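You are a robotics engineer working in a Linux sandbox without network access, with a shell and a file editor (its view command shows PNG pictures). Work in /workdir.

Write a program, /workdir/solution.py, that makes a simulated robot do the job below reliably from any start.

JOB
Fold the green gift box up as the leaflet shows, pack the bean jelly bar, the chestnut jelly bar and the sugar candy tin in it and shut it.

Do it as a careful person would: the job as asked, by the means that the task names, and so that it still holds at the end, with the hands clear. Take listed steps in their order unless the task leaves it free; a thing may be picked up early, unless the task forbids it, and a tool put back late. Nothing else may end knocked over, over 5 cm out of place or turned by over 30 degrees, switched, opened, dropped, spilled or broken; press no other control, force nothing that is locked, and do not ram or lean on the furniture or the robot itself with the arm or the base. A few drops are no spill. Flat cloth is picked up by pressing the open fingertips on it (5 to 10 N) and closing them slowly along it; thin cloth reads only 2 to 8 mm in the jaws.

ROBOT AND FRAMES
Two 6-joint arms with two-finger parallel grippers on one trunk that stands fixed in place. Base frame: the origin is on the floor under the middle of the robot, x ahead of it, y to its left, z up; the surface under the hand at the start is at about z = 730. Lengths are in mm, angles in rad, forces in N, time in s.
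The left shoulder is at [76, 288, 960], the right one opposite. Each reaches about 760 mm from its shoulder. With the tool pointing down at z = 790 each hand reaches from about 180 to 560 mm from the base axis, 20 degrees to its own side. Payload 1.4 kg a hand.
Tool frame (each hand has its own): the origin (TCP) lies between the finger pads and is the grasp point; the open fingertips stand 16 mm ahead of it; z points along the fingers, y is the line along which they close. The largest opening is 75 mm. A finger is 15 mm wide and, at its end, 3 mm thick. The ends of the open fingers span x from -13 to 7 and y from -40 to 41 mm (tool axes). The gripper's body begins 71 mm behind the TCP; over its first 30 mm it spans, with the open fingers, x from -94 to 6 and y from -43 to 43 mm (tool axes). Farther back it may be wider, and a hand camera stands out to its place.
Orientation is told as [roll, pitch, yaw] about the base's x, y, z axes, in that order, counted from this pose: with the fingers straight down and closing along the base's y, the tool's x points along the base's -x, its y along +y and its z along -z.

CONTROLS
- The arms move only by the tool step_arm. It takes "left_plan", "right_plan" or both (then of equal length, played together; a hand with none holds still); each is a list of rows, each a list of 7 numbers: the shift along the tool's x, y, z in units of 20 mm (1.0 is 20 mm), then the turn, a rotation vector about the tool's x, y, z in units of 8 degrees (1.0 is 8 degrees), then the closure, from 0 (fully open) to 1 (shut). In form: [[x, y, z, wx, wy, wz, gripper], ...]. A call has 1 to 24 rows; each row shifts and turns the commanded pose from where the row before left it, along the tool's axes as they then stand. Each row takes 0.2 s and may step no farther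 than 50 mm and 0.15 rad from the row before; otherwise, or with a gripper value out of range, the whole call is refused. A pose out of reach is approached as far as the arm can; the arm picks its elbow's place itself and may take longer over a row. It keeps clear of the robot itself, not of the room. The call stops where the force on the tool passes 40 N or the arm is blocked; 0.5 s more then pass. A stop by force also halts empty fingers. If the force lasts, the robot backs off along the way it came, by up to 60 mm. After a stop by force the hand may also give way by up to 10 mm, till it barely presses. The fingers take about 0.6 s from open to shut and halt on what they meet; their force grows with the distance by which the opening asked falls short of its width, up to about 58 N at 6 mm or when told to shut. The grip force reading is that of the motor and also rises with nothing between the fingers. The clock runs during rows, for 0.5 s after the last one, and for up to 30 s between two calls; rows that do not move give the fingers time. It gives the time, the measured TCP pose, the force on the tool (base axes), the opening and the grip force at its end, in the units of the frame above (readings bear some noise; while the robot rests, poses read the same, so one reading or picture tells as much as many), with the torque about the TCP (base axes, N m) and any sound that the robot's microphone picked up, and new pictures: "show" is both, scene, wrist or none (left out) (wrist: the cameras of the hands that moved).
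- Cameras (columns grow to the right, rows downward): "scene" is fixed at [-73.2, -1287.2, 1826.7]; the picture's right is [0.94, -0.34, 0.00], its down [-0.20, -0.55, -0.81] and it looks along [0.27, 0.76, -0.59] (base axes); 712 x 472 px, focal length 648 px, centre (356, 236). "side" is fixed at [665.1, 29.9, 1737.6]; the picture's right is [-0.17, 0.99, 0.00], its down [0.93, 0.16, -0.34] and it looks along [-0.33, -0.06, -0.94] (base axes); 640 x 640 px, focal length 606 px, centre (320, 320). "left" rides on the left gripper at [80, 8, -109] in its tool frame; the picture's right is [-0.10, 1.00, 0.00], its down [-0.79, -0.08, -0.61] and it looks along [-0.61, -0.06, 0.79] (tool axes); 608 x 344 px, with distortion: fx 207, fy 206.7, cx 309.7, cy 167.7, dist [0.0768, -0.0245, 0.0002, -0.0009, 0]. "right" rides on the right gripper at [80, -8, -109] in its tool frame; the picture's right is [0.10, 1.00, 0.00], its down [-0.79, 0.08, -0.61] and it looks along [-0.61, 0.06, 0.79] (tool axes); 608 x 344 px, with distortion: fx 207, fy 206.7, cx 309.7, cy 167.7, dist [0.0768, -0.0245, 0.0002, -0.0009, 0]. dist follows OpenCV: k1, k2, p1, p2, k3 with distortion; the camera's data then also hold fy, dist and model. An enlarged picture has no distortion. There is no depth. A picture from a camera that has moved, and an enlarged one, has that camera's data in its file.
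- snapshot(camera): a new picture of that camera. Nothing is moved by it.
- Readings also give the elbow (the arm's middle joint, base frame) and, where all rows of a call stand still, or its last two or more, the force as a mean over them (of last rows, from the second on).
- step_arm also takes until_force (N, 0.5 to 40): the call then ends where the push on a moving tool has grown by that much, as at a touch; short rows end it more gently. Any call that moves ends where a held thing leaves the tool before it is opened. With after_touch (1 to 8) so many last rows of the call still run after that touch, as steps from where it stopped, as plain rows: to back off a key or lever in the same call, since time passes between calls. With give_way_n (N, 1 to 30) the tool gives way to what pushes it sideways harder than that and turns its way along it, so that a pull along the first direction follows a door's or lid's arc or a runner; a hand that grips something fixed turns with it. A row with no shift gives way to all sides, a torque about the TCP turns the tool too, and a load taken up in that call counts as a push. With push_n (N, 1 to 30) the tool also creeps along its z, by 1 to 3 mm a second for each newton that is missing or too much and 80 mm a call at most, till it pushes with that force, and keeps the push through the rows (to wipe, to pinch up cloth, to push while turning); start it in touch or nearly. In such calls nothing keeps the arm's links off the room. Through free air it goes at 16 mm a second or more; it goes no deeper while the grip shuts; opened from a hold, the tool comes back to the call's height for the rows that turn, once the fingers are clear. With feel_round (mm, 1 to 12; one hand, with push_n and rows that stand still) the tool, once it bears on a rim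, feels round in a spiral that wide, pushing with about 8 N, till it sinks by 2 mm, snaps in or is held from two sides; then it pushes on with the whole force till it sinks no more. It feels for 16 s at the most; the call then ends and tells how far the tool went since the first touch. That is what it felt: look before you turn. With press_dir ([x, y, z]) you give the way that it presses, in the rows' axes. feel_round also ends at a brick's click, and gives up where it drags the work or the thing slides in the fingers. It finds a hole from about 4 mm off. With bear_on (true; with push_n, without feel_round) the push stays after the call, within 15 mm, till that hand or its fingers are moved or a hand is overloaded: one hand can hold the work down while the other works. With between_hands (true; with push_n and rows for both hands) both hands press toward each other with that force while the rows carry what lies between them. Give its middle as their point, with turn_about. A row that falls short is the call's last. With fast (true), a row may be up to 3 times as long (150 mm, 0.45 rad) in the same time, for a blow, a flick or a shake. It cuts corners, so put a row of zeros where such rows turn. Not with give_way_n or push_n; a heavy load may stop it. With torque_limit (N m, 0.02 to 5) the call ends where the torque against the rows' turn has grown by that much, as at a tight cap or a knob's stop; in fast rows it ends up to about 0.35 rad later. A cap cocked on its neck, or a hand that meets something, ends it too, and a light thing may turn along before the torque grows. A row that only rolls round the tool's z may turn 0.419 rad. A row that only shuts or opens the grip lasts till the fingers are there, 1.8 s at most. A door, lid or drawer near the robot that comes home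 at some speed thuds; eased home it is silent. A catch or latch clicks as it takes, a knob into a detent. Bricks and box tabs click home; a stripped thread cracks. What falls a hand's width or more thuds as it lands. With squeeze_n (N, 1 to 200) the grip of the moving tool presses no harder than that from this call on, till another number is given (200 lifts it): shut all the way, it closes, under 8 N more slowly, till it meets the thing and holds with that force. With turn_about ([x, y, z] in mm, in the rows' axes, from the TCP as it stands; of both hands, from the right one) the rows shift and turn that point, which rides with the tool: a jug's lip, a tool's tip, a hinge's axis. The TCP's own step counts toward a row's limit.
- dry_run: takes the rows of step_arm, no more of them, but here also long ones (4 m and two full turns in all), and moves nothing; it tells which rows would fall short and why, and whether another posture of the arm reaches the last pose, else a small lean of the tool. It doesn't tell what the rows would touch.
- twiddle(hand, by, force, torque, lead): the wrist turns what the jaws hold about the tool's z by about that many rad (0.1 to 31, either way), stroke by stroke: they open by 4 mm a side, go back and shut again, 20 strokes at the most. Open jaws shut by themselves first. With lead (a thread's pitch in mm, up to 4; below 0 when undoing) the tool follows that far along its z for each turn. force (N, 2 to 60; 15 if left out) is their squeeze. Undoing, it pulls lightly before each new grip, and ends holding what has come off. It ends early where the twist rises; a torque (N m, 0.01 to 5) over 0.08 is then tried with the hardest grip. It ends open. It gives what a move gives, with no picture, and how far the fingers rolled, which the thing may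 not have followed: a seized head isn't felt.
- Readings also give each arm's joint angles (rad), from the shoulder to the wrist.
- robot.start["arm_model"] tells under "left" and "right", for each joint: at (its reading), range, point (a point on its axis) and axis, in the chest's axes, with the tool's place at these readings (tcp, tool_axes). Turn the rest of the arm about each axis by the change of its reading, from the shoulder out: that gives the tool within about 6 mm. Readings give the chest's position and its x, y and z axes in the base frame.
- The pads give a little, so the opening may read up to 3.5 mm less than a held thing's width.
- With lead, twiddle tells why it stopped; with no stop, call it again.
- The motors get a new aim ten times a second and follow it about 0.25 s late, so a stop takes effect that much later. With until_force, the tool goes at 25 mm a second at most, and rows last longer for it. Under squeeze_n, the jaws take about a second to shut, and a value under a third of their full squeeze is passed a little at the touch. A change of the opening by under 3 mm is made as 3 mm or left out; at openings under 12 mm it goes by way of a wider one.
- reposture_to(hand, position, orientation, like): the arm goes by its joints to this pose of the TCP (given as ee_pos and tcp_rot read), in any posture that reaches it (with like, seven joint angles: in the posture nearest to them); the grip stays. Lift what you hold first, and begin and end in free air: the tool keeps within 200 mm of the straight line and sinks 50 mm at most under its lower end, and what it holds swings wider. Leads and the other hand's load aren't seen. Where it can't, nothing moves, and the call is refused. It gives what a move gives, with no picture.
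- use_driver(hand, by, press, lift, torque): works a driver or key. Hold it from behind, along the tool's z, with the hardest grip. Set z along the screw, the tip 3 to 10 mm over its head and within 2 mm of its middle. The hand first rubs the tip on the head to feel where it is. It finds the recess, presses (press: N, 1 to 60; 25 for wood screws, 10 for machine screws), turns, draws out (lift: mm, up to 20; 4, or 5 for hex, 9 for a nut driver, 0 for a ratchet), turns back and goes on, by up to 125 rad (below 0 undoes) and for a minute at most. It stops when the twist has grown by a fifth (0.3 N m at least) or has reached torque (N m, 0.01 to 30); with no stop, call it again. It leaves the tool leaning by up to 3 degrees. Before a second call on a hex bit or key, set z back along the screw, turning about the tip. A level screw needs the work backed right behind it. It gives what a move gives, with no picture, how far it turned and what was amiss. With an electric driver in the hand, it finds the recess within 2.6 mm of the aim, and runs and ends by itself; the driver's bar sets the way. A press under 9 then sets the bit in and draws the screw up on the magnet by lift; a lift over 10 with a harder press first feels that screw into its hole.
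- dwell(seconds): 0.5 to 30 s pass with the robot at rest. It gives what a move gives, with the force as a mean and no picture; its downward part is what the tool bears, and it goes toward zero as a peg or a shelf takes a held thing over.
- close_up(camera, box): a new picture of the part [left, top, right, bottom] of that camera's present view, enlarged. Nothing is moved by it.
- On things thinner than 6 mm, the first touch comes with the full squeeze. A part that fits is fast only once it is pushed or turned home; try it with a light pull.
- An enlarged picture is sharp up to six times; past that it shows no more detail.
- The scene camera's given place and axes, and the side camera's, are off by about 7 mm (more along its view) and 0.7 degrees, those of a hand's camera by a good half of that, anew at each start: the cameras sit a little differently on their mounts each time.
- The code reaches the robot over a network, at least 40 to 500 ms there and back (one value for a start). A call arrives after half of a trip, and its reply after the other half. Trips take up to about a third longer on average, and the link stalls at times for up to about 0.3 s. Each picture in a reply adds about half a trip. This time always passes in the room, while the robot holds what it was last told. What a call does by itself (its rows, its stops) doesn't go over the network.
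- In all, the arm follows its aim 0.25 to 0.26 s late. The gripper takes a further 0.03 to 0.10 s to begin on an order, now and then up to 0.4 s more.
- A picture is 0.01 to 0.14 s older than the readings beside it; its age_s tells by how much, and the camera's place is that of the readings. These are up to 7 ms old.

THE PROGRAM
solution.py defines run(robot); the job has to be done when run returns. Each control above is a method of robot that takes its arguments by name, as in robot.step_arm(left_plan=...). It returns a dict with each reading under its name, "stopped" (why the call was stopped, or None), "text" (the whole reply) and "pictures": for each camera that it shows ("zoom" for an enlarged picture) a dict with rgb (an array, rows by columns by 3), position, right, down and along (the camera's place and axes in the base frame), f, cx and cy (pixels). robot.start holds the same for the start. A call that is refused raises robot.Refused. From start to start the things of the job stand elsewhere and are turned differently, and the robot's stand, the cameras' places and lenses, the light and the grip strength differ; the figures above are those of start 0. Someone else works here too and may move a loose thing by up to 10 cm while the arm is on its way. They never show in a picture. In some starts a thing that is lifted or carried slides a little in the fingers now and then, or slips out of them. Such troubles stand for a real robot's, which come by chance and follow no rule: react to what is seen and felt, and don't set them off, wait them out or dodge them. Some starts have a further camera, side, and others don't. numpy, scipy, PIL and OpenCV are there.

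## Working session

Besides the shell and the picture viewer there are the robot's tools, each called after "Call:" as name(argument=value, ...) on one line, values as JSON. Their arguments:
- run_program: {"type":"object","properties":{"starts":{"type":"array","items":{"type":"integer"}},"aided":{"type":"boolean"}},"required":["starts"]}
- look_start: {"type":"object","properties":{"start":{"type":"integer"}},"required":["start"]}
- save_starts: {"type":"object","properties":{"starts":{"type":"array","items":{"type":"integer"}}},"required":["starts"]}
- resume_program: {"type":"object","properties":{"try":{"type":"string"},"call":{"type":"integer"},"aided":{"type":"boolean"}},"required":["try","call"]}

Start 0 reads:
t: 0.0
left_ee_pos: [322.8, 74.3, 941.1]
left_tcp_rot: [0.009, 0.013, -0.002]
left_contact_force: [0.0, 0.3, 0.2]
left_moment: [0.02, -0.01, 0.03]
left_grip_width: 75.0
left_grip_force: 0.1
left_joint angles: [0.634, 0.442, 0.0, 1.438, 1.276, 1.571, 0.632]
left_elbow: [166.8, 220.8, 1199.1]
right_ee_pos: [289.9, -163.4, 988.2]
right_tcp_rot: [-0.009, 0.012, 0.0]
right_contact_force: [0.0, -0.1, 0.3]
right_moment: [-0.03, 0.06, 0.02]
right_grip_width: 75.0
right_grip_force: 0.1
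right_joint angles: [0.463, 0.141, 0.0, 1.642, 1.372, 1.573, 0.464]
right_elbow: [111.0, -273.8, 1221.1]
chest position: [0.1, -0.1, 960.0]
chest axes: [[1.0, 0.0, 0.0], [0.0, 1.0, 0.0], [0.0, 0.0, 1.0]]
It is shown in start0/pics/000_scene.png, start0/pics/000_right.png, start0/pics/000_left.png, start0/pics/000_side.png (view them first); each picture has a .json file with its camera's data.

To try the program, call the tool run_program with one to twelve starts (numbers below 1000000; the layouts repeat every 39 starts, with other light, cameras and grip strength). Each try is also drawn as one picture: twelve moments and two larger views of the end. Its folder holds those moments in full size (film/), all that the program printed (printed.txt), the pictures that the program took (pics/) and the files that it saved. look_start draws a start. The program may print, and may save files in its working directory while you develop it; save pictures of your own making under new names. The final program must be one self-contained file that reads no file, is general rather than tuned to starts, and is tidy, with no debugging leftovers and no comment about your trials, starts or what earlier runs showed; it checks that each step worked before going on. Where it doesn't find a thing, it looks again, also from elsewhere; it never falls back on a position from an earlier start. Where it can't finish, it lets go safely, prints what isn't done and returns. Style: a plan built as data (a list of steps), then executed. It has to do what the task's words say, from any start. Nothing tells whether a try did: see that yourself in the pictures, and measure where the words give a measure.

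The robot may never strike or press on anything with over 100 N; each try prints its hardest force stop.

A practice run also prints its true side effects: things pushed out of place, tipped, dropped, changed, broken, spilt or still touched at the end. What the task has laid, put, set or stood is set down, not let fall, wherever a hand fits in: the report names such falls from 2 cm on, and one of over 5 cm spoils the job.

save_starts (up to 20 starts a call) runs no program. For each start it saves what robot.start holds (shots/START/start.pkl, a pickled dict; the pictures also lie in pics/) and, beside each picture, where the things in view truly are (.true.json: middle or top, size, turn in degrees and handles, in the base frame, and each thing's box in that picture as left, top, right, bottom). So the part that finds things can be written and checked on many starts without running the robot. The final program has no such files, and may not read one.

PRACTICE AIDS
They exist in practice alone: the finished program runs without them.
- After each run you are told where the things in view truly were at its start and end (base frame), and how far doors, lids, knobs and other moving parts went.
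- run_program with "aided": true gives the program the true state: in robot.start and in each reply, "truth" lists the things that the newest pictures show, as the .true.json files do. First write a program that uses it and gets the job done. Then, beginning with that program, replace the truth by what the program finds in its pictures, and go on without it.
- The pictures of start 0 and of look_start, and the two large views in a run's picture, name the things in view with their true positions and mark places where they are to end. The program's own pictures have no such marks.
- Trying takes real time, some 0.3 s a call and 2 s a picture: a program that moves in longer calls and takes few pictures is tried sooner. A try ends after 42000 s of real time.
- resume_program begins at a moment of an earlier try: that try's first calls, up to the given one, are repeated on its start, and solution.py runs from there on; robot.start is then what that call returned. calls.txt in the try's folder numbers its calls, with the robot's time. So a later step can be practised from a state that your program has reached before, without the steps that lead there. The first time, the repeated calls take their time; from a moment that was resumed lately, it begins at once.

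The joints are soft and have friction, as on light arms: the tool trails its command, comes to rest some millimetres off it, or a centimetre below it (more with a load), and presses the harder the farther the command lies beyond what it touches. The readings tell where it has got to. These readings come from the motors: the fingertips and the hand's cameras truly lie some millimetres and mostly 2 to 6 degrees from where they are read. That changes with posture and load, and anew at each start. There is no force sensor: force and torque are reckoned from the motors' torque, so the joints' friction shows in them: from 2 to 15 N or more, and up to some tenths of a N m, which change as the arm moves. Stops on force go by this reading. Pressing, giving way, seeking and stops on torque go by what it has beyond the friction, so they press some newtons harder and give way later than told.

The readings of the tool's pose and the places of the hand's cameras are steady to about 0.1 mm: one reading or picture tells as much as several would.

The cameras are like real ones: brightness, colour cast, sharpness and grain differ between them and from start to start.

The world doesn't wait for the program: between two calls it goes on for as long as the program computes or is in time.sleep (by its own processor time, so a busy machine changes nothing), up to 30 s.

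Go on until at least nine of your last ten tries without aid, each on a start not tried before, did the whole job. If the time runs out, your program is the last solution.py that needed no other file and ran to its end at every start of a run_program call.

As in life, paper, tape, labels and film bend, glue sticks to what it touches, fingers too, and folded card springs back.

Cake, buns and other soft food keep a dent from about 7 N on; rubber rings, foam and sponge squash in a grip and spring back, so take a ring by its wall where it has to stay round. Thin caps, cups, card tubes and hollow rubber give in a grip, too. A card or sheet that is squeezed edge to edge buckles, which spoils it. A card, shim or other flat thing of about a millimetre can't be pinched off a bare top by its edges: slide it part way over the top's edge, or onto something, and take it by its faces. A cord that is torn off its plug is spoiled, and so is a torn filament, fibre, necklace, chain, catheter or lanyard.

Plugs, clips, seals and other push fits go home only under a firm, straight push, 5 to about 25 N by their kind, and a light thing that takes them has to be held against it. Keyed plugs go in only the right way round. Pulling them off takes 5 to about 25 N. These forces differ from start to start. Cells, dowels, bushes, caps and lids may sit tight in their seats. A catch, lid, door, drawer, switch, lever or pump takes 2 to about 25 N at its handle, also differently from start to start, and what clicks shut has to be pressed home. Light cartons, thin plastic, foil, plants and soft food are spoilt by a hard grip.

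```bash
cd /workdir; ls -laR . | head -50; cat start0/pics/*.json; nproc; free -g; python3 -V
```

```text
.:
total 16
drwxr-xr-x  4 agent agent 4096 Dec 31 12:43 .
drwxr-xr-x 22 root  root  4096 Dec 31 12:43 ..
drwxr-xr-x  2 agent agent 4096 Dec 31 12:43 pics
drwxr-xr-x  3 agent agent 4096 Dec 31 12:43 start0

./pics:
total 8
drwxr-xr-x 2 agent agent 4096 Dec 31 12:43 .
drwxr-xr-x 4 agent agent 4096 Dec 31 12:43 ..

./start0:
total 12
drwxr-xr-x 3 agent agent 4096 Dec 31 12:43 .
drwxr-xr-x 4 agent agent 4096 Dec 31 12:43 ..
drwxr-xr-x 2 agent agent 4096 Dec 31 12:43 pics

./start0/pics:
total 1832
drwxr-xr-x 2 agent agent   4096 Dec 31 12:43 .
drwxr-xr-x 3 agent agent   4096 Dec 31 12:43 ..
-rw-r--r-- 1 agent agent    274 Jan  1  1970 000_left.json
-rw-r--r-- 1 agent agent 329200 Jan  1  1970 000_left.png
-rw-r--r-- 1 agent agent    275 Jan  1  1970 000_right.json
-rw-r--r-- 1 agent agent 274872 Jan  1  1970 000_right.png
-rw-r--r-- 1 agent agent    198 Jan  1  1970 000_scene.json
-rw-r--r-- 1 agent agent 572426 Jan  1  1970 000_scene.png
-rw-r--r-- 1 agent agent    195 Jan  1  1970 000_side.json
-rw-r--r-- 1 agent agent 665306 Jan  1  1970 000_side.png
{"position": [244.8, 81.1, 1052.1], "right": [0.0993, 0.995, 0.0071], "down": [0.7937, -0.0834, 0.6025], "along": [0.6001, -0.0541, -0.7981], "f": 207.0, "cx": 309.7, "cy": 167.7, "fy": 206.7, "dist": [0.0768, -0.0245, 0.0002, -0.0009, 0], "model": "radial", "age_s": 0.029}{"position": [211.3, -171.4, 1098.9], "right": [-0.0972, 0.9953, -0.0073], "down": [0.7939, 0.082, 0.6025], "along": [0.6002, 0.0528, -0.798], "f": 207.0, "cx": 309.7, "cy": 167.7, "fy": 206.7, "dist": [0.0768, -0.0245, 0.0002, -0.0009, 0], "model": "radial", "age_s": 0.038}{"position": [-73.2, -1287.2, 1826.7], "right": [0.9421, -0.3354, 0.0], "down":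 [-0.1974, -0.5545, -0.8084], "along": [0.2711, 0.7616, -0.5886], "f": 648.4, "cx": 356.0, "cy": 236.0, "age_s": 0.047}{"position": [665.1, 29.9, 1737.6], "right": [-0.1686, 0.9857, 0.0], "down": [0.9284, 0.1588, -0.3359], "along": [-0.3311, -0.0566, -0.9419], "f": 605.6, "cx": 320.0, "cy": 320.0, "age_s": 0.028}2
               total        used        free      shared  buff/cache   available
Mem:               3           0           3           0           0           3
Swap:              0           0           0
Python 3.13.15
```

View /workdir/start0/pics/000_scene.png

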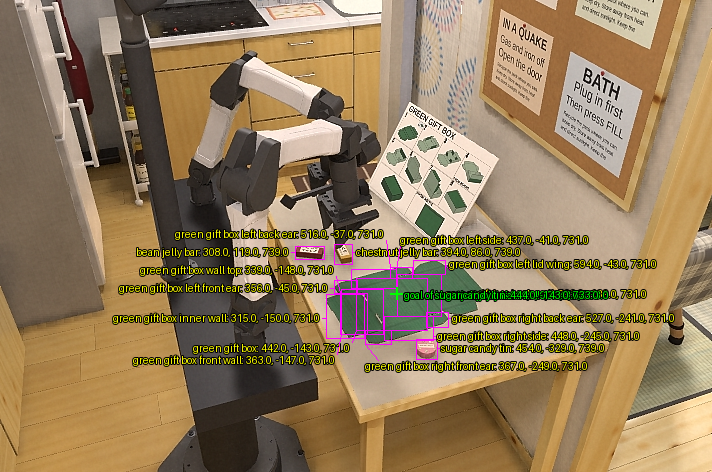

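View /workdir/start0/pics/000_side.png

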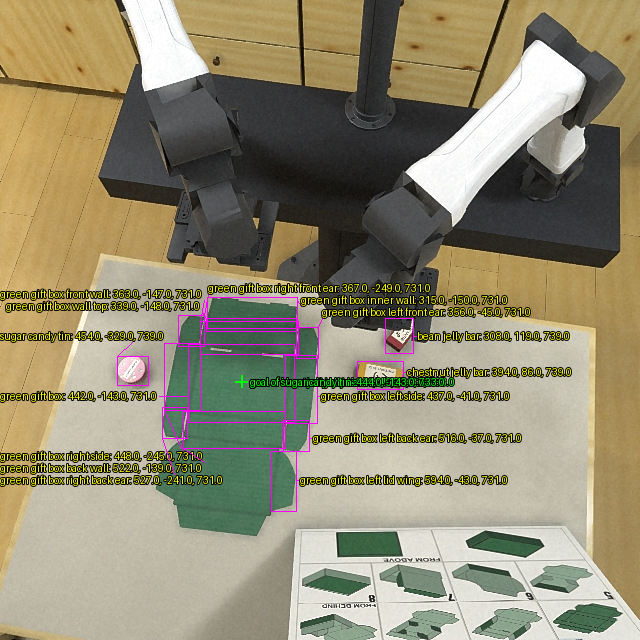

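View /workdir/start0/pics/000_left.png

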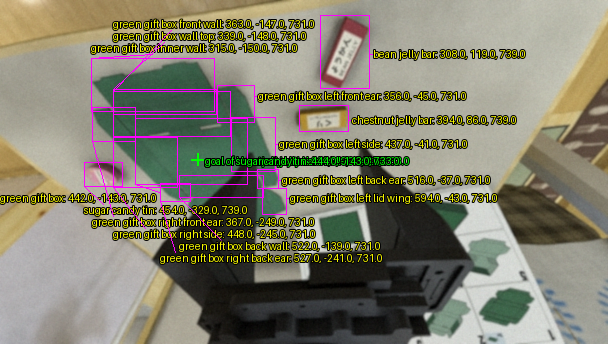

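View /workdir/start0/pics/000_right.png

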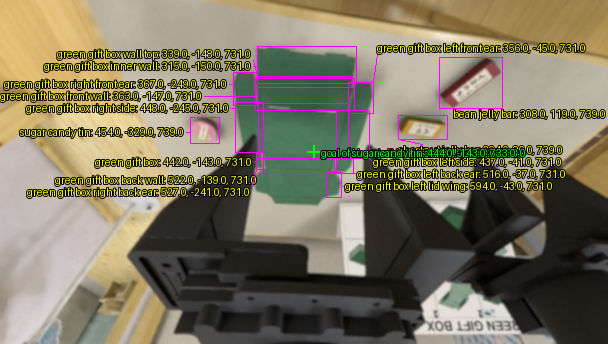

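Call:
save_starts(starts=[0,1,2,3,4,5,6,7,8,9,10,11,12,13,14,15,16,17,18,19])

```text
shots/0: start.pkl, pics/000_scene.true.json, pics/000_right.true.json, pics/000_left.true.json, pics/000_side.true.json
shots/1: start.pkl, pics/000_scene.true.json, pics/000_right.true.json, pics/000_left.true.json, pics/000_side.true.json
shots/2: start.pkl, pics/000_scene.true.json, pics/000_right.true.json, pics/000_left.true.json, pics/000_side.true.json
shots/3: start.pkl, pics/000_scene.true.json, pics/000_right.true.json, pics/000_left.true.json, pics/000_side.true.json
shots/4: start.pkl, pics/000_scene.true.json, pics/000_right.true.json, pics/000_left.true.json, pics/000_side.true.json
shots/5: start.pkl, pics/000_scene.true.json, pics/000_right.true.json, pics/000_left.true.json, pics/000_side.true.json
shots/6: start.pkl, pics/000_scene.true.json, pics/000_right.true.json, pics/000_left.true.json, pics/000_side.true.json
shots/7: start.pkl, pics/000_scene.true.json, pics/000_right.true.json, pics/000_left.true.json, pics/000_side.true.json
shots/8: start.pkl, pics/000_scene.true.json, pics/000_right.true.json, pics/000_left.true.json, pics/000_side.true.json
shots/9: start.pkl, pics/000_scene.true.json, pics/000_right.true.json, pics/000_left.true.json, pics/000_side.true.json
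shots/10: start.pkl, pics/000_scene.true.json, pics/000_right.true.json, pics/000_left.true.json, pics/000_side.true.json
shots/11: start.pkl, pics/000_scene.true.json, pics/000_right.true.json, pics/000_left.true.json, pics/000_side.true.json
shots/12: start.pkl, pics/000_scene.true.json, pics/000_right.true.json, pics/000_left.true.json, pics/000_side.true.json
shots/13: start.pkl, pics/000_scene.true.json, pics/000_right.true.json, pics/000_left.true.json, pics/000_side.true.json
shots/14: start.pkl, pics/000_scene.true.json, pics/000_right.true.json, pics/000_left.true.json, pics/000_side.true.json
shots/15: start.pkl, pics/000_scene.true.json, pics/000_right.true.json, pics/000_left.true.json, pics/000_side.true.json
shots/16: start.pkl, pics/000_scene.true.json, pics/000_right.true.json, pics/000_left.true.json, pics/000_side.true.json
shots/17: start.pkl, pics/000_scene.true.json, pics/000_right.true.json, pics/000_left.true.json, pics/000_side.true.json
shots/18: start.pkl, pics/000_scene.true.json, pics/000_right.true.json, pics/000_left.true.json, pics/000_side.true.json
shots/19: start.pkl, pics/000_scene.true.json, pics/000_right.true.json, pics/000_left.true.json, pics/000_side.true.json
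```

```bash
cd /workdir; cat > solution.py <<'E'
def run(robot):
    print(robot.start.keys())
    print(robot.start["text"])
    print(robot.start["arm_model"])
    print(robot.start.get("truth"))
    print([a for a in dir(robot)])
    for cam,box in [("scene",[365,95,505,245]),("scene",[380,100,450,180]),("scene",[430,120,500,200]),("scene",[365,160,435,220]),("scene",[410,170,480,245]),("side",[280,510,640,640]),("side",[140,280,340,550]),("side",[160,285,260,385]),("side",[240,285,340,385]),("side",[145,400,245,540])]:
        r=robot.close_up(camera=cam,box=box)
        print(r["text"])
E
```

```text
(no output)
```

Call:
run_program(starts=[0], aided=true)

```text
start 0: the program ran to its end; ended at 3 s after 10 calls; force stops 0; side effects: none; picture: runs/002_start0/film.png
truly, at the start (base frame, mm): green gift box middle [442.0, -143.0, 731.0], turned -87.0 degrees; bean jelly bar middle [308.0, 119.0, 739.0], turned 151.0 degrees; green gift box inside top [444.0, -143.0, 733.0], turned -87.0 degrees; chestnut jelly bar middle [394.0, 86.0, 739.0], turned -92.0 degrees; sugar candy tin middle [454.0, -329.0, 739.0], turned -21.0 degrees; green gift box left front ear middle [356.0, -45.0, 731.0], turned to -0.0 degrees (shut 90.0, open 0.0); green gift box inner wall middle [315.0, -150.0, 731.0], turned to 0.0 degrees (shut 90.0, open 0.0); green gift box wall top middle [339.0, -148.0, 731.0], turned to -0.0 degrees (shut 90.0, open 0.0); green gift box left side middle [437.0, -41.0, 731.0], turned to 0.0 degrees (shut 90.0, open 0.0); green gift box front wall middle [363.0, -147.0, 731.0], turned to -0.0 degrees (shut 90.0, open 0.0); green gift box right front ear middle [367.0, -249.0, 731.0], turned to -0.0 degrees (shut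 90.0, open 0.0); green gift box left back ear middle [516.0, -37.0, 731.0], turned to 0.0 degrees (shut 90.0, open 0.0); green gift box right side middle [448.0, -245.0, 731.0], turned to 0.0 degrees (shut 90.0, open 0.0); green gift box back wall middle [522.0, -139.0, 731.0], turned to -0.0 degrees (shut 90.0, open 0.0); green gift box left lid wing middle [594.0, -43.0, 731.0], turned to 0.0 degrees (shut 90.0, open 0.0); green gift box right back ear middle [527.0, -241.0, 731.0], turned to 0.0 degrees (shut 90.0, open 0.0)
truly, at the end (base frame, mm): green gift box middle [442.0, -143.0, 731.0], turned -87.0 degrees; bean jelly bar middle [308.0, 119.0, 739.0], turned 151.0 degrees; green gift box inside top [444.0, -143.0, 733.0], turned -87.0 degrees; chestnut jelly bar middle [394.0, 86.0, 739.0], turned -92.0 degrees; sugar candy tin middle [454.0, -329.0, 739.0], turned -21.0 degrees; green gift box left front ear middle [356.0, -45.0, 731.0], turned to -0.0 degrees (shut 90.0, open 0.0); green gift box inner wall middle [315.0, -150.0, 731.0], turned to 0.0 degrees (shut 90.0, open 0.0); green gift box wall top middle [339.0, -148.0, 731.0], turned to -0.0 degrees (shut 90.0, open 0.0); green gift box left side middle [437.0, -41.0, 731.0], turned to 0.0 degrees (shut 90.0, open 0.0); green gift box front wall middle [363.0, -147.0, 731.0], turned to -0.0 degrees (shut 90.0, open 0.0); green gift box right front ear middle [367.0, -249.0, 731.0], turned to -0.0 degrees (shut 90.0, open 0.0); green gift box left back ear middle [516.0, -37.0, 731.0], turned to 0.0 degrees (shut 90.0, open 0.0); green gift box right side middle [448.0, -245.0, 731.0], turned to 0.0 degrees (shut 90.0, open 0.0); green gift box back wall middle [522.0, -139.0, 731.0], turned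 to -0.0 degrees (shut 90.0, open 0.0); green gift box left lid wing middle [594.0, -43.0, 731.0], turned to 0.0 degrees (shut 90.0, open 0.0); green gift box right back ear middle [527.0, -241.0, 731.0], turned to 0.0 degrees (shut 90.0, open 0.0)
truly, parts that move: green gift box left front ear turns from 90 (shut) to 0 (open) degrees: -0 at the start, -0 to -0 on the way, -0 at the end; green gift box inner wall turns from 90 (shut) to 0 (open) degrees: 0 at the start, 0 to 0 on the way, 0 at the end; green gift box wall top turns from 90 (shut) to 0 (open) degrees: -0 at the start, -0 to -0 on the way, -0 at the end; green gift box left side turns from 90 (shut) to 0 (open) degrees: 0 at the start, 0 to 0 on the way, 0 at the end; green gift box front wall turns from 90 (shut) to 0 (open) degrees: -0 at the start, -0 to -0 on the way, -0 at the end; green gift box right front ear turns from 90 (shut) to 0 (open) degrees: -0 at the start, -0 to -0 on the way, -0 at the end; green gift box left back ear turns from 90 (shut) to 0 (open) degrees: 0 at the start, 0 to 0 on the way, 0 at the end; green gift box right side turns from 90 (shut) to 0 (open) degrees: 0 at the start, 0 to 0 on the way, 0 at the end
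, 'pivot': [438.0, -62.0, 731.0], 'now': 0.0, 'shut_open': [90.0, 0.0]}, {'name': 'green gift box front wall', 'centre': [363.0, -147.0, 731.0], 'moves': 'turns', 'axis': [-0.05, 1.0, 0.0], 'pivot': [383.0, -146.0, 731.0], 'now': -0.0, 'shut_open': [90.0, 0.0]}, {'name': 'green gift box right front ear', 'centre': [367.0, -249.0, 731.0], 'handles': [[347.0, -246.0, 731.0]], 'moves': 'turns', 'axis': [-0.05, 1.0, 0.0], 'pivot': [392.0, -248.0, 731.0], 'now': -0.0, 'shut_open': [90.0, 0.0]}, {'name': 'green gift box left back ear', 'centre': [516.0, -37.0, 731.0], 'handles': [[534.0, -45.0, 731.0]], 'moves': 'turns', 'axis': [0.05, -1.0, 0.0], 'pivot': [493.0, -37.0, 731.0], 'now': 0.0, 'shut_open': [90.0, 0.0]}, {'name': 'green gift box right side', 'centre': [448.0, -245.0, 731.0], 'moves': 'turns', 'axis': [-1.0, -0.05, 0.0], 'pivot': [447.0, -224.0, 731.0], 'now': 0.0, 'shut_open': [90.0, 0.0]}, {'name': 'green gift box back wall', 'centre': [522.0, -139.0, 731.0], 'moves': 'turns', 'axis': [0.05, -1.0, 0.0], 'pivot': [501.0, -140.0, 731.0], 'now': -0.0, 'shut_open': [90.0, 0.0]}, {'name': 'green gift box left lid wing', 'centre': [594.0, -43.0, 731.0], 'handles': [[603.0, -32.0, 731.0]], 'moves': 'turns', 'axis': [1.0, 0.05, 0.0], 'pivot': [593.0, -58.0, 731.0], 'now': 0.0, 'shut_open': [90.0, 0.0]}, {'name': 'green gift box right back ear', 'centre': [527.0, -241.0, 731.0], 'handles': [[544.0, -236.0, 731.0]], 'moves': 'turns', 'axis': [0.05, -1.0, 0.0], 'pivot': [503.0, -243.0, 731.0], 'now': 0.0, 'shut_open': [90.0, 0.0]}]
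['Refused', '__class__', '__copy__', '__deepcopy__', '__delattr__', '__dict__', '__dir__', '__doc__', '__eq__', '__firstlineno__', '__format__', '__ge__', '__getattr__', '__getattribute__', '__getstate__', '__gt__', '__hash__', '__init__', '__init_subclass__', '__le__', '__lt__', '__module__', '__ne__', '__new__', '__reduce__', '__reduce_ex__', '__repr__', '__setattr__', '__sizeof__', '__static_attributes__', '__str__', '__subclasshook__', '__weakref__', '_answer', '_n', 'start']
3.15 times; it has an f, cx and cy of its own
5.90 times; it has an f, cx and cy of its own
5.90 times; it has an f, cx and cy of its own
7.87 times; it has an f, cx and cy of its own
6.29 times; it has an f, cx and cy of its own
1.78 times; it has an f, cx and cy of its own
2.37 times; it has an f, cx and cy of its own
6.40 times; it has an f, cx and cy of its own
6.40 times; it has an f, cx and cy of its own
4.57 times; it has an f, cx and cy of its own
```

```bash
cd /workdir; ls -R runs | head -60; head -c 5000 runs/002_start0/printed.txt; echo; python3 -c "
import json
for c in ['side','scene']:
  d=json.load(open(f'shots/0/pics/000_{c}.true.json'))
  print(type(d))
  for t in (d if isinstance(d,list) else d.items()): print(t)
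"
```

```text
runs:
002_start0

runs/002_start0:
calls.txt
film
film.png
pics
printed.txt
solution.py

runs/002_start0/film:
00_0s.png
01_0s.png
02_0s.png
03_0s.png
04_0s.png
05_0s.png
06_3s.png
07_3s.png
08_3s.png
09_3s.png
10_3s.png
11_3s.png

runs/002_start0/pics:
000_left.json
000_left.png
000_right.json
000_right.png
000_scene.json
000_scene.png
000_side.json
000_side.png
001_zoom.json
001_zoom.png
002_zoom.json
002_zoom.png
003_zoom.json
003_zoom.png
004_zoom.json
004_zoom.png
005_zoom.json
005_zoom.png
006_zoom.json
006_zoom.png
007_zoom.json
007_zoom.png
008_zoom.json
008_zoom.png
009_zoom.json
009_zoom.png
010_zoom.json
010_zoom.png
dict_keys(['stopped', 'text', 't', 'left_ee_pos', 'left_tcp_rot', 'left_contact_force', 'left_moment', 'left_grip_width', 'left_grip_force', 'left_joint angles', 'left_elbow', 'right_ee_pos', 'right_tcp_rot', 'right_contact_force', 'right_moment', 'right_grip_width', 'right_grip_force', 'right_joint angles', 'right_elbow', 'chest position', 'chest axes', 'truth', 'pictures', 'arm_model'])
t: 0.0
left_ee_pos: [322.8, 74.3, 941.1]
left_tcp_rot: [0.009, 0.013, -0.002]
left_contact_force: [0.0, 0.3, 0.2]
left_moment: [0.02, -0.01, 0.03]
left_grip_width: 75.0
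left_grip_force: 0.1
left_joint angles: [0.634, 0.442, 0.0, 1.438, 1.276, 1.571, 0.632]
left_elbow: [166.8, 220.8, 1199.1]
right_ee_pos: [289.9, -163.4, 988.2]
right_tcp_rot: [-0.009, 0.012, 0.0]
right_contact_force: [0.0, -0.1, 0.3]
right_moment: [-0.03, 0.06, 0.02]
right_grip_width: 75.0
right_grip_force: 0.1
right_joint angles: [0.463, 0.141, 0.0, 1.642, 1.372, 1.573, 0.464]
right_elbow: [111.0, -273.8, 1221.1]
chest position: [0.1, -0.1, 960.0]
chest axes: [[1.0, 0.0, 0.0], [0.0, 1.0, 0.0], [0.0, 0.0, 1.0]]
{'left': {'at': [0.63408, 0.44227, 0.0, 1.4385, 1.27531, 1.57062, 0.63216], 'range': [[-2.58309, 3.01942], [-1.53589, 2.05949], [0.0, 0.0], [0.03491, 3.05433], [-1.53589, 1.53589], [0.03491, 3.10669], [-2.05949, 2.05949]], 'point': [[60.0, 300.0, -40.9], [76.1, 288.1, 0.0], [76.1, 288.1, 0.0], [167.1, 221.2, 238.6], [369.8, 72.1, 221.0], [400.8, 49.4, 146.4], [368.6, 73.1, 111.7]], 'axis': [[0.0, 0.0, -1.0], [0.5925, 0.8056, 0.0], [0.0, 0.0, 0.0], [0.5925, 0.8056, 0.0], [0.5925, 0.8056, 0.0], [0.8055, -0.5924, -0.0144], [0.0118, -0.0084, 0.9999]], 'slides': [False, False, False, False, False, False, False], 'tcp': [323.0, 74.2, -18.8], 'tool_axes': [[-0.9999, 0.002, 0.0118], [0.0021, 1.0, 0.0084], [-0.0118, 0.0084, -0.9999]]}, 'right': {'at': [0.46338, 0.14172, 0.0, 1.64253, 1.37148, 1.57289, 0.46391], 'range': [[-2.58309, 3.01942], [-1.53589, 2.05949], [0.0, 0.0], [0.03491, 3.05433], [-1.53589, 1.53589], [0.03491, 3.10669], [-2.05949, 2.05949]], 'point': [[60.0, -300.0, -40.9], [77.9, -291.0, 0.0], [77.9, -291.0, 0.0], [111.2, -274.4, 261.4], [336.8, -161.7, 268.1], [371.2, -144.5, 193.5], [335.5, -162.5, 158.8]], 'axis': [[0.0, 0.0, 1.0], [-0.4469, 0.8946, 0.0], [0.0, 0.0, 0.0], [-0.4469, 0.8946, 0.0], [-0.4469, 0.8946, 0.0], [-0.8945, -0.4469, 0.0142], [-0.0118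, -0.0082, -0.9999]], 'slides': [False, False, False, False, False, False, False], 'tcp': [289.9, -163.5, 28.3], 'tool_axes': [[-0.9999, 0.0006, 0.0117], [0.0006, 1.0, -0.0082], [-0.0118, -0.0082, -0.9999]]}}
[{'name': 'green gift box', 'centre': [442.0, -143.0, 731.0], 'size': [163.0, 118.0, 3.0], 'yaw': -87.0, 'tilt': 0, 'foot_top_z': [730.0, 733.0]}, {'name': 'bean jelly bar', 'centre': [308.0, 119.0, 739.0], 'size': [74.0, 30.0, 18.0], 'yaw': 151.0, 'tilt': 0, 'foot_top_z': [730.0, 748.0]}, {'name': 'green gift box inside', 'top': [444.0, -143.0, 733.0], 'size': [136.0, 81.0], 'yaw': -87.0}, {'name': 'chestnut jelly bar', 'centre': [394.0, 86.0, 739.0], 'size': [74.0, 30.0, 18.0], 'yaw': -92.0, 'tilt': 0, 'foot_top_z': [730.0, 748.0]}, {'name': 'sugar candy tin', 'centre': [454.0, -329.0, 739.0], 'size': [47.0, 47.0, 18.0], 'yaw': -21.0, 'tilt': 0, 'foot_top_z': [730.0, 748.0]}, {'name': 'green gift box left front ear', 'centre': [356.0, -45.0, 731.0], 'handles': [[337.0, -55.0, 731.0]], 'moves': 'turns', 'axis': [-0.05, 1.0, 0.0], 'pivot': [381.0, -43.0, 731.0], 'now': -0.0, 'shut_open': [90.0, 0.0]}, {'name': 'green gift box inner wall', 'centre': [315.0, -150.0, 731.0], 'handles': [[303.0, -150.0, 731.0]], 'moves': 'turns', 'axis': [-0.05, 1.0, 0.0], 'pivot': [336.0, -149.0, 731.0], 'now': 0.0, 'shut_open': [90.0, 0.0]}, {'name': 'green gift box wall top', 'centre': [339.0, -148.0, 731.0], 'moves': 'turns', 'axis': [-0.05, 1.0, 0.0], 'pivot': [343.0, -148.0, 731.0], 'now': -0.0, 'shut_open': [90.0, 0.0]}, {'name': 'green gift box left side', 'centre': [437.0, -41.0, 731.0], 'moves': 'turns', 'axis': [1.0, 0.05, 0.0], 'pivot': [438.0, -62.0, 731.0], 'now': 0.0, 'shut_open': [90.0, 0.0]}, {'name': 'green gift box front wall', 'centre': [363.0, -147.0, 731.0], 'moves':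 'turns', 'axis': [-0.05, 1.0, 0.0], 'pivot': [383.0, -146.0, 731.0], 'now': -0.0, 'shut_open': [90.0, 0.0]}, {'name': 'green gift box right front ear', 'centre': [367.0, -249.0, 731.0], 'handles': [[347.0, -246.0, 731.0]], 'moves': 'turns', 'axis': [-0.05, 1.0, 0.0], 'pivot': [392.0, -248.0, 731.0], 'now': -0.0, 'shut_open': [90.0, 0.0]}, {'name': 'green gift box left back ear', 'centre': [516.0, -37.0, 731.0], 'handles': [[534.0, -45.0, 731.0]], 'moves': 'turns', 'axis': [0.05, -1.0, 0.0], 'pivot': [493.0, -37.0, 731.0], 'now': 0.0, 'shut_open': [90.0, 0.0]}, {'name': 'green gift box right side', 'centre': [448.0, -245.0, 731.0], 'moves': 'turns', 'axis': [-1.0, -0.05, 0.0], 'pivot': [447.0, -224.0, 731.0], 'now': 0.0, 'shut_open': [90.0, 0.0]}, {'name': 'green gift box back wall', 'centre': [522.0, -139.0, 731.0], 'moves
<class 'dict'>
('time_s', 0.0)
('things', [{'name': 'green gift box', 'centre': [442.0, -143.0, 731.0], 'size': [163.0, 118.0, 3.0], 'yaw': -87.0, 'tilt': 0, 'foot_top_z': [730.0, 733.0], 'box': [188, 344, 294, 422]}, {'name': 'bean jelly bar', 'centre': [308.0, 119.0, 739.0], 'size': [74.0, 30.0, 18.0], 'yaw': 151.0, 'tilt': 0, 'foot_top_z': [730.0, 748.0], 'box': [385, 318, 413, 353]}, {'name': 'green gift box inside', 'top': [444.0, -143.0, 733.0], 'size': [136.0, 81.0], 'yaw': -87.0}, {'name': 'chestnut jelly bar', 'centre': [394.0, 86.0, 739.0], 'size': [74.0, 30.0, 18.0], 'yaw': -92.0, 'tilt': 0, 'foot_top_z': [730.0, 748.0], 'box': [357, 361, 403, 389]}, {'name': 'sugar candy tin', 'centre': [454.0, -329.0, 739.0], 'size': [47.0, 47.0, 18.0], 'yaw': -21.0, 'tilt': 0, 'foot_top_z': [730.0, 748.0], 'box': [117, 356, 148, 385]}, {'name': 'green gift box left front ear', 'centre': [356.0, -45.0, 731.0], 'handles': [[337.0, -55.0, 731.0]], 'moves':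 'turns', 'axis': [-0.05, 1.0, 0.0], 'pivot': [381.0, -43.0, 731.0], 'now': -0.0, 'shut_open': [90.0, 0.0], 'box': [296, 327, 318, 358]}, {'name': 'green gift box inner wall', 'centre': [315.0, -150.0, 731.0], 'handles': [[303.0, -150.0, 731.0]], 'moves': 'turns', 'axis': [-0.05, 1.0, 0.0], 'pivot': [336.0, -149.0, 731.0], 'now': 0.0, 'shut_open': [90.0, 0.0], 'box': [207, 297, 297, 328]}, {'name': 'green gift box wall top', 'centre': [339.0, -148.0, 731.0], 'moves': 'turns', 'axis': [-0.05, 1.0, 0.0], 'pivot': [343.0, -148.0, 731.0], 'now': -0.0, 'shut_open': [90.0, 0.0], 'box': [206, 318, 296, 331]}, {'name': 'green gift box left side', 'centre': [437.0, -41.0, 731.0], 'moves': 'turns', 'axis': [1.0, 0.05, 0.0], 'pivot': [438.0, -62.0, 731.0], 'now': 0.0, 'shut_open': [90.0, 0.0], 'box': [285, 355, 317, 423]}, {'name': 'green gift box front wall', 'centre': [363.0, -147.0, 731.0], 'moves': 'turns', 'axis': [-0.05, 1.0, 0.0], 'pivot': [383.0, -146.0, 731.0], 'now': -0.0, 'shut_open': [90.0, 0.0], 'box': [200, 321, 298, 354]}, {'name': 'green gift box right front ear', 'centre': [367.0, -249.0, 731.0], 'handles': [[347.0, -246.0, 731.0]], 'moves': 'turns', 'axis': [-0.05, 1.0, 0.0], 'pivot': [392.0, -248.0, 731.0], 'now': -0.0, 'shut_open': [90.0, 0.0], 'box': [178, 315, 204, 346]}, {'name': 'green gift box left back ear', 'centre': [516.0, -37.0, 731.0], 'handles': [[534.0, -45.0, 731.0]], 'moves': 'turns', 'axis': [0.05, -1.0, 0.0], 'pivot': [493.0, -37.0, 731.0], 'now': 0.0, 'shut_open': [90.0, 0.0], 'box': [283, 420, 309, 451]}, {'name': 'green gift box right side', 'centre': [448.0, -245.0, 731.0], 'moves': 'turns', 'axis': [-1.0, -0.05, 0.0], 'pivot': [447.0, -224.0, 731.0], 'now': 0.0, 'shut_open': [90.0, 0.0], 'box': [164, 343, 200, 410]}, {'name': 'green gift box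 back wall', 'centre': [522.0, -139.0, 731.0], 'moves': 'turns', 'axis': [0.05, -1.0, 0.0], 'pivot': [501.0, -140.0, 731.0], 'now': -0.0, 'shut_open': [90.0, 0.0], 'box': [183, 411, 285, 448]}, {'name': 'green gift box left lid wing', 'centre': [594.0, -43.0, 731.0], 'handles': [[603.0, -32.0, 731.0]], 'moves': 'turns', 'axis': [1.0, 0.05, 0.0], 'pivot': [593.0, -58.0, 731.0], 'now': 0.0, 'shut_open': [90.0, 0.0], 'box': [271, 451, 296, 511]}, {'name': 'green gift box right back ear', 'centre': [527.0, -241.0, 731.0], 'handles': [[544.0, -236.0, 731.0]], 'moves': 'turns', 'axis': [0.05, -1.0, 0.0], 'pivot': [503.0, -243.0, 731.0], 'now': 0.0, 'shut_open': [90.0, 0.0], 'box': [162, 407, 187, 438]}])
<class 'dict'>
('time_s', 0.0)
('things', [{'name': 'green gift box', 'centre': [442.0, -143.0, 731.0], 'size': [163.0, 118.0, 3.0], 'yaw': -87.0, 'tilt': 0, 'foot_top_z': [730.0, 733.0], 'box': [356, 278, 427, 330]}, {'name': 'bean jelly bar', 'centre': [308.0, 119.0, 739.0], 'size': [74.0, 30.0, 18.0], 'yaw': 151.0, 'tilt': 0, 'foot_top_z': [730.0, 748.0], 'box': [295, 246, 324, 259]}, {'name': 'green gift box inside', 'top': [444.0, -143.0, 733.0], 'size': [136.0, 81.0], 'yaw': -87.0}, {'name': 'chestnut jelly bar', 'centre': [394.0, 86.0, 739.0], 'size': [74.0, 30.0, 18.0], 'yaw': -92.0, 'tilt': 0, 'foot_top_z': [730.0, 748.0], 'box': [334, 244, 352, 264]}, {'name': 'sugar candy tin', 'centre': [454.0, -329.0, 739.0], 'size': [47.0, 47.0, 18.0], 'yaw': -21.0, 'tilt': 0, 'foot_top_z': [730.0, 748.0], 'box': [416, 339, 437, 359]}, {'name': 'green gift box left front ear', 'centre': [356.0, -45.0, 731.0], 'handles': [[337.0, -55.0, 731.0]], 'moves': 'turns', 'axis': [-0.05, 1.0, 0.0], 'pivot': [381.0, -43.0, 731.0], 'now': -0.0, 'shut_open': [90.0, 0.0], 'box': [334, 280, 357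, 293]}, {'name': 'green gift box inner wall', 'centre': [315.0, -150.0, 731.0], 'handles': [[303.0, -150.0, 731.0]], 'moves': 'turns', 'axis': [-0.05, 1.0, 0.0], 'pivot': [336.0, -149.0, 731.0], 'now': 0.0, 'shut_open': [90.0, 0.0], 'box': [326, 294, 364, 338]}, {'name': 'green gift box wall top', 'centre': [339.0, -148.0, 731.0], 'moves': 'turns', 'axis': [-0.05, 1.0, 0.0], 'pivot': [343.0, -148.0, 731.0], 'now': -0.0, 'shut_open': [90.0, 0.0], 'box': [340, 293, 367, 334]}, {'name': 'green gift box left side', 'centre': [437.0, -41.0, 731.0], 'moves': 'turns', 'axis': [1.0, 0.05, 0.0], 'pivot': [438.0, -62.0, 731.0], 'now': 0.0, 'shut_open': [90.0, 0.0], 'box': [351, 269, 396, 288]}, {'name': 'green gift box front wall', 'centre': [363.0, -147.0, 731.0], 'moves': 'turns', 'axis': [-0.05, 1.0, 0.0], 'pivot': [383.0, -146.0, 731.0], 'now': -0.0, 'shut_open': [90.0, 0.0], 'box': [341, 289, 383, 334]}, {'name': 'green gift box right front ear', 'centre': [367.0, -249.0, 731.0], 'handles': [[347.0, -246.0, 731.0]], 'moves': 'turns', 'axis': [-0.05, 1.0, 0.0], 'pivot': [392.0, -248.0, 731.0], 'now': -0.0, 'shut_open': [90.0, 0.0], 'box': [365, 330, 391, 344]}, {'name': 'green gift box left back ear', 'centre': [516.0, -37.0, 731.0], 'handles': [[534.0, -45.0, 731.0]], 'moves': 'turns', 'axis': [0.05, -1.0, 0.0], 'pivot': [493.0, -37.0, 731.0], 'now': 0.0, 'shut_open': [90.0, 0.0], 'box': [390, 267, 412, 278]}, {'name': 'green gift box right side', 'centre': [448.0, -245.0, 731.0], 'moves': 'turns', 'axis': [-1.0, -0.05, 0.0], 'pivot': [447.0, -224.0, 731.0], 'now': 0.0, 'shut_open': [90.0, 0.0], 'box': [384, 316, 433, 340]}, {'name': 'green gift box back wall', 'centre': [522.0, -139.0, 731.0], 'moves': 'turns', 'axis': [0.05, -1.0, 0.0], 'pivot': [501.0, -140.0, 731.0], 'now':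 -0.0, 'shut_open': [90.0, 0.0], 'box': [397, 274, 441, 316]}, {'name': 'green gift box left lid wing', 'centre': [594.0, -43.0, 731.0], 'handles': [[603.0, -32.0, 731.0]], 'moves': 'turns', 'axis': [1.0, 0.05, 0.0], 'pivot': [593.0, -58.0, 731.0], 'now': 0.0, 'shut_open': [90.0, 0.0], 'box': [413, 260, 445, 274]}, {'name': 'green gift box right back ear', 'centre': [527.0, -241.0, 731.0], 'handles': [[544.0, -236.0, 731.0]], 'moves': 'turns', 'axis': [0.05, -1.0, 0.0], 'pivot': [503.0, -243.0, 731.0], 'now': 0.0, 'shut_open': [90.0, 0.0], 'box': [426, 312, 448, 327]}])
```

View /workdir/runs/002_start0/pics/001_zoom.png

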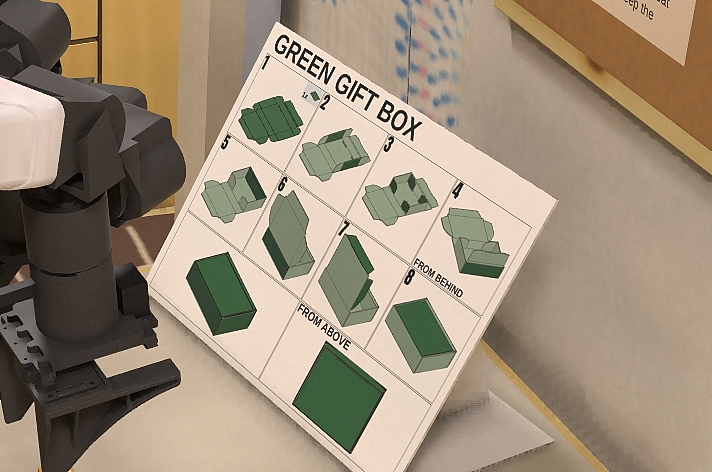

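View /workdir/runs/002_start0/pics/007_zoom.png

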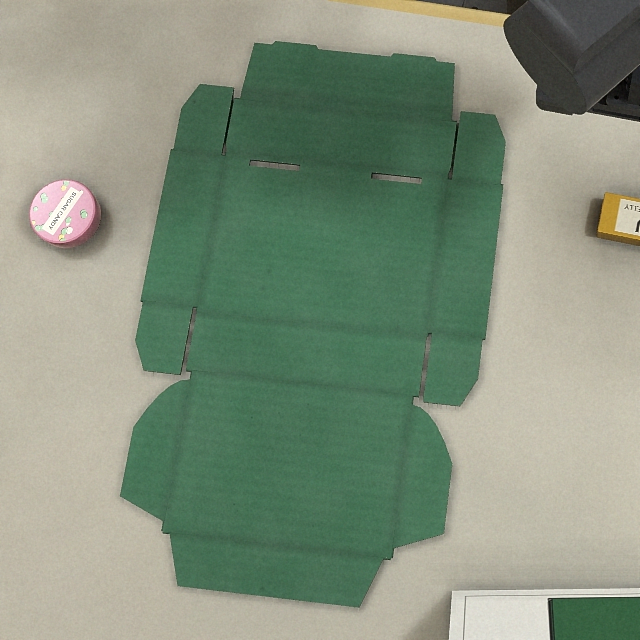

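```bash
cd /workdir; mkdir -p tmp; cat > mont.py <<'E'
import sys
from PIL import Image
def mont(files,out,cols=2,scale=1.0):
    ims=[Image.open(f).convert('RGB') for f in files]
    ims=[i.resize((int(i.width*scale),int(i.height*scale)),Image.LANCZOS) for i in ims]
    w=max(i.width for i in ims);h=max(i.height for i in ims)
    rows=(len(ims)+cols-1)//cols
    M=Image.new('RGB',(w*cols,h*rows))
    for k,i in enumerate(ims): M.paste(i,((k%cols)*w,(k//cols)*h))
    M.save(out)
if __name__=='__main__':
    mont(sys.argv[4:],sys.argv[1],int(sys.argv[2]),float(sys.argv[3]))
E
python3 mont.py tmp/a.png 2 1.3 runs/002_start0/pics/00[2-5]_zoom.png
python3 mont.py tmp/b.png 4 0.6 $(for i in $(seq 0 19); do echo shots/$i/pics/000_scene.png; done)
python3 - <<'E'
import json,pickle
for s in range(20):
    th={}
    for c in ['side','scene','left','right']:
        try: d=json.load(open(f'shots/{s}/pics/000_{c}.true.json'))
        except: print('no',c); continue
        for t in d['things']: th[t['name']]=t
    st=pickle.load(open(f'shots/{s}/start.pkl','rb'))
    print(s,list(st['pictures']),' | '.join(f"{n.split()[0]} {t['centre']} {t['size']} {t['yaw']}" for n,t in th.items() if 'size' in t and 'centre' in t).replace('.0',''))
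E
```

```text
0 ['scene', 'right', 'left', 'side'] green [442, -143, 731] [163, 118, 3] -87 | bean [308, 119, 739] [74, 30, 18] 151 | chestnut [394, 86, 739] [74, 30, 18] -92 | sugar [454, -329, 739] [47, 47, 18] -21
1 ['scene', 'right', 'left', 'side'] green [349, 48, 731] [163, 118, 3] -92 | bean [313, 372, 739] [74, 30, 18] -154 | chestnut [470, 312, 739] [74, 30, 18] 45 | sugar [371, -162, 739] [47, 47, 18] -66
2 ['scene', 'right', 'left', 'side'] green [261, 85, 731] [163, 118, 3] -112 | bean [236, 272, 739] [74, 30, 18] -22 | chestnut [360, 344, 739] [74, 30, 18] 177 | sugar [241, -150, 739] [47, 47, 18] -16
3 ['scene', 'right', 'left', 'side'] green [473, 74, 731] [163, 118, 3] -113 | bean [447, 256, 739] [74, 30, 18] -31 | chestnut [573, 283, 739] [74, 30, 18] 90 | sugar [448, -105, 739] [47, 47, 18] 163
4 ['scene', 'right', 'left', 'side'] green [463, -90, 731] [163, 118, 3] 168 | bean [300, 18, 739] [74, 30, 18] 117 | chestnut [417, 242, 739] [74, 30, 18] -51 | sugar [275, -147, 739] [47, 47, 18] 42
5 ['scene', 'right', 'left', 'side'] green [426, 49, 731] [163, 118, 3] -78 | bean [460, 351, 739] [74, 30, 18] 149 | chestnut [532, 250, 739] [74, 30, 18] -55 | sugar [545, -149, 739] [47, 47, 18] -22
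6 ['scene', 'right', 'left', 'side'] green [462, 65, 731] [163, 118, 3] -114 | bean [346, 319, 739] [74, 30, 18] -1 | chestnut [576, 226, 739] [74, 30, 18] -25 | sugar [549, -183, 739] [47, 47, 18] -128
7 ['scene', 'right', 'left', 'side'] green [347, -119, 731] [163, 118, 3] -110 | bean [508, 128, 739] [74, 30, 18] 68 | chestnut [278, 48, 739] [74, 30, 18] -164 | sugar [305, -313, 739] [47, 47, 18] -144
8 ['scene', 'right', 'left', 'side'] green [348, -50, 731] [163, 118, 3] -79 | bean [276, 191, 739] [74, 30, 18] -135 | chestnut [374, 272, 739] [74, 30, 18] -136 | sugar [343, -250, 739] [47, 47, 18] 29
9 ['scene', 'right', 'left', 'side'] green [271, 27, 731] [163, 118, 3] -86 | bean [211, 274, 739] [74, 30, 18] -25 | chestnut [322, 267, 739] [74, 30, 18] -43 | sugar [329, -149, 739] [47, 47, 18] -34
10 ['scene', 'right', 'left', 'side'] green [486, 63, 731] [163, 118, 3] 83 | bean [499, 284, 739] [74, 30, 18] -82 | chestnut [592, 258, 739] [74, 30, 18] 74 | sugar [509, -166, 739] [47, 47, 18] 121
11 ['scene', 'right', 'left', 'side'] green [312, -97, 731] [163, 118, 3] -72 | bean [414, 217, 739] [74, 30, 18] -109 | chestnut [215, 101, 739] [74, 30, 18] -168 | sugar [247, -330, 739] [47, 47, 18] -138
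12 ['scene', 'right', 'left', 'side'] green [455, 22, 731] [163, 118, 3] -119 | bean [492, 307, 739] [74, 30, 18] 133 | chestnut [542, 197, 739] [74, 30, 18] 104 | sugar [517, -219, 739] [47, 47, 18] 48
13 ['scene', 'right', 'left', 'side'] green [377, 131, 731] [163, 118, 3] -117 | bean [386, 407, 739] [74, 30, 18] 37 | chestnut [319, 316, 739] [74, 30, 18] 21 | sugar [450, -87, 739] [47, 47, 18] -8
14 ['scene', 'right', 'left', 'side'] green [341, 89, 731] [163, 118, 3] -107 | bean [431, 381, 739] [74, 30, 18] 159 | chestnut [367, 271, 739] [74, 30, 18] 149 | sugar [261, -141, 739] [47, 47, 18] -68
15 ['scene', 'right', 'left', 'side'] green [358, 36, 731] [163, 118, 3] -58 | bean [360, 378, 739] [74, 30, 18] -32 | chestnut [521, 300, 739] [74, 30, 18] -160 | sugar [410, -163, 739] [47, 47, 18] 145
16 ['scene', 'right', 'left', 'side'] green [322, 27, 731] [163, 118, 3] -109 | bean [241, 302, 739] [74, 30, 18] 149 | chestnut [401, 359, 739] [74, 30, 18] -171 | sugar [350, -218, 739] [47, 47, 18] 16
17 ['scene', 'right', 'left', 'side'] green [393, 41, 731] [163, 118, 3] -78 | bean [400, 340, 739] [74, 30, 18] -83 | chestnut [511, 240, 739] [74, 30, 18] -125 | sugar [324, -154, 739] [47, 47, 18] -108
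18 ['scene', 'right', 'left', 'side'] green [522, 157, 731] [163, 118, 3] -135 | bean [632, 342, 739] [74, 30, 18] -128 | chestnut [510, 436, 739] [74, 30, 18] 132 | sugar [409, 4, 739] [47, 47, 18] -54
19 ['scene', 'right', 'left', 'side'] green [431, 79, 731] [163, 118, 3] -126 | bean [338, 320, 739] [74, 30, 18] 178 | chestnut [261, 234, 739] [74, 30, 18] -99 | sugar [312, -164, 739] [47, 47, 18] -78
```

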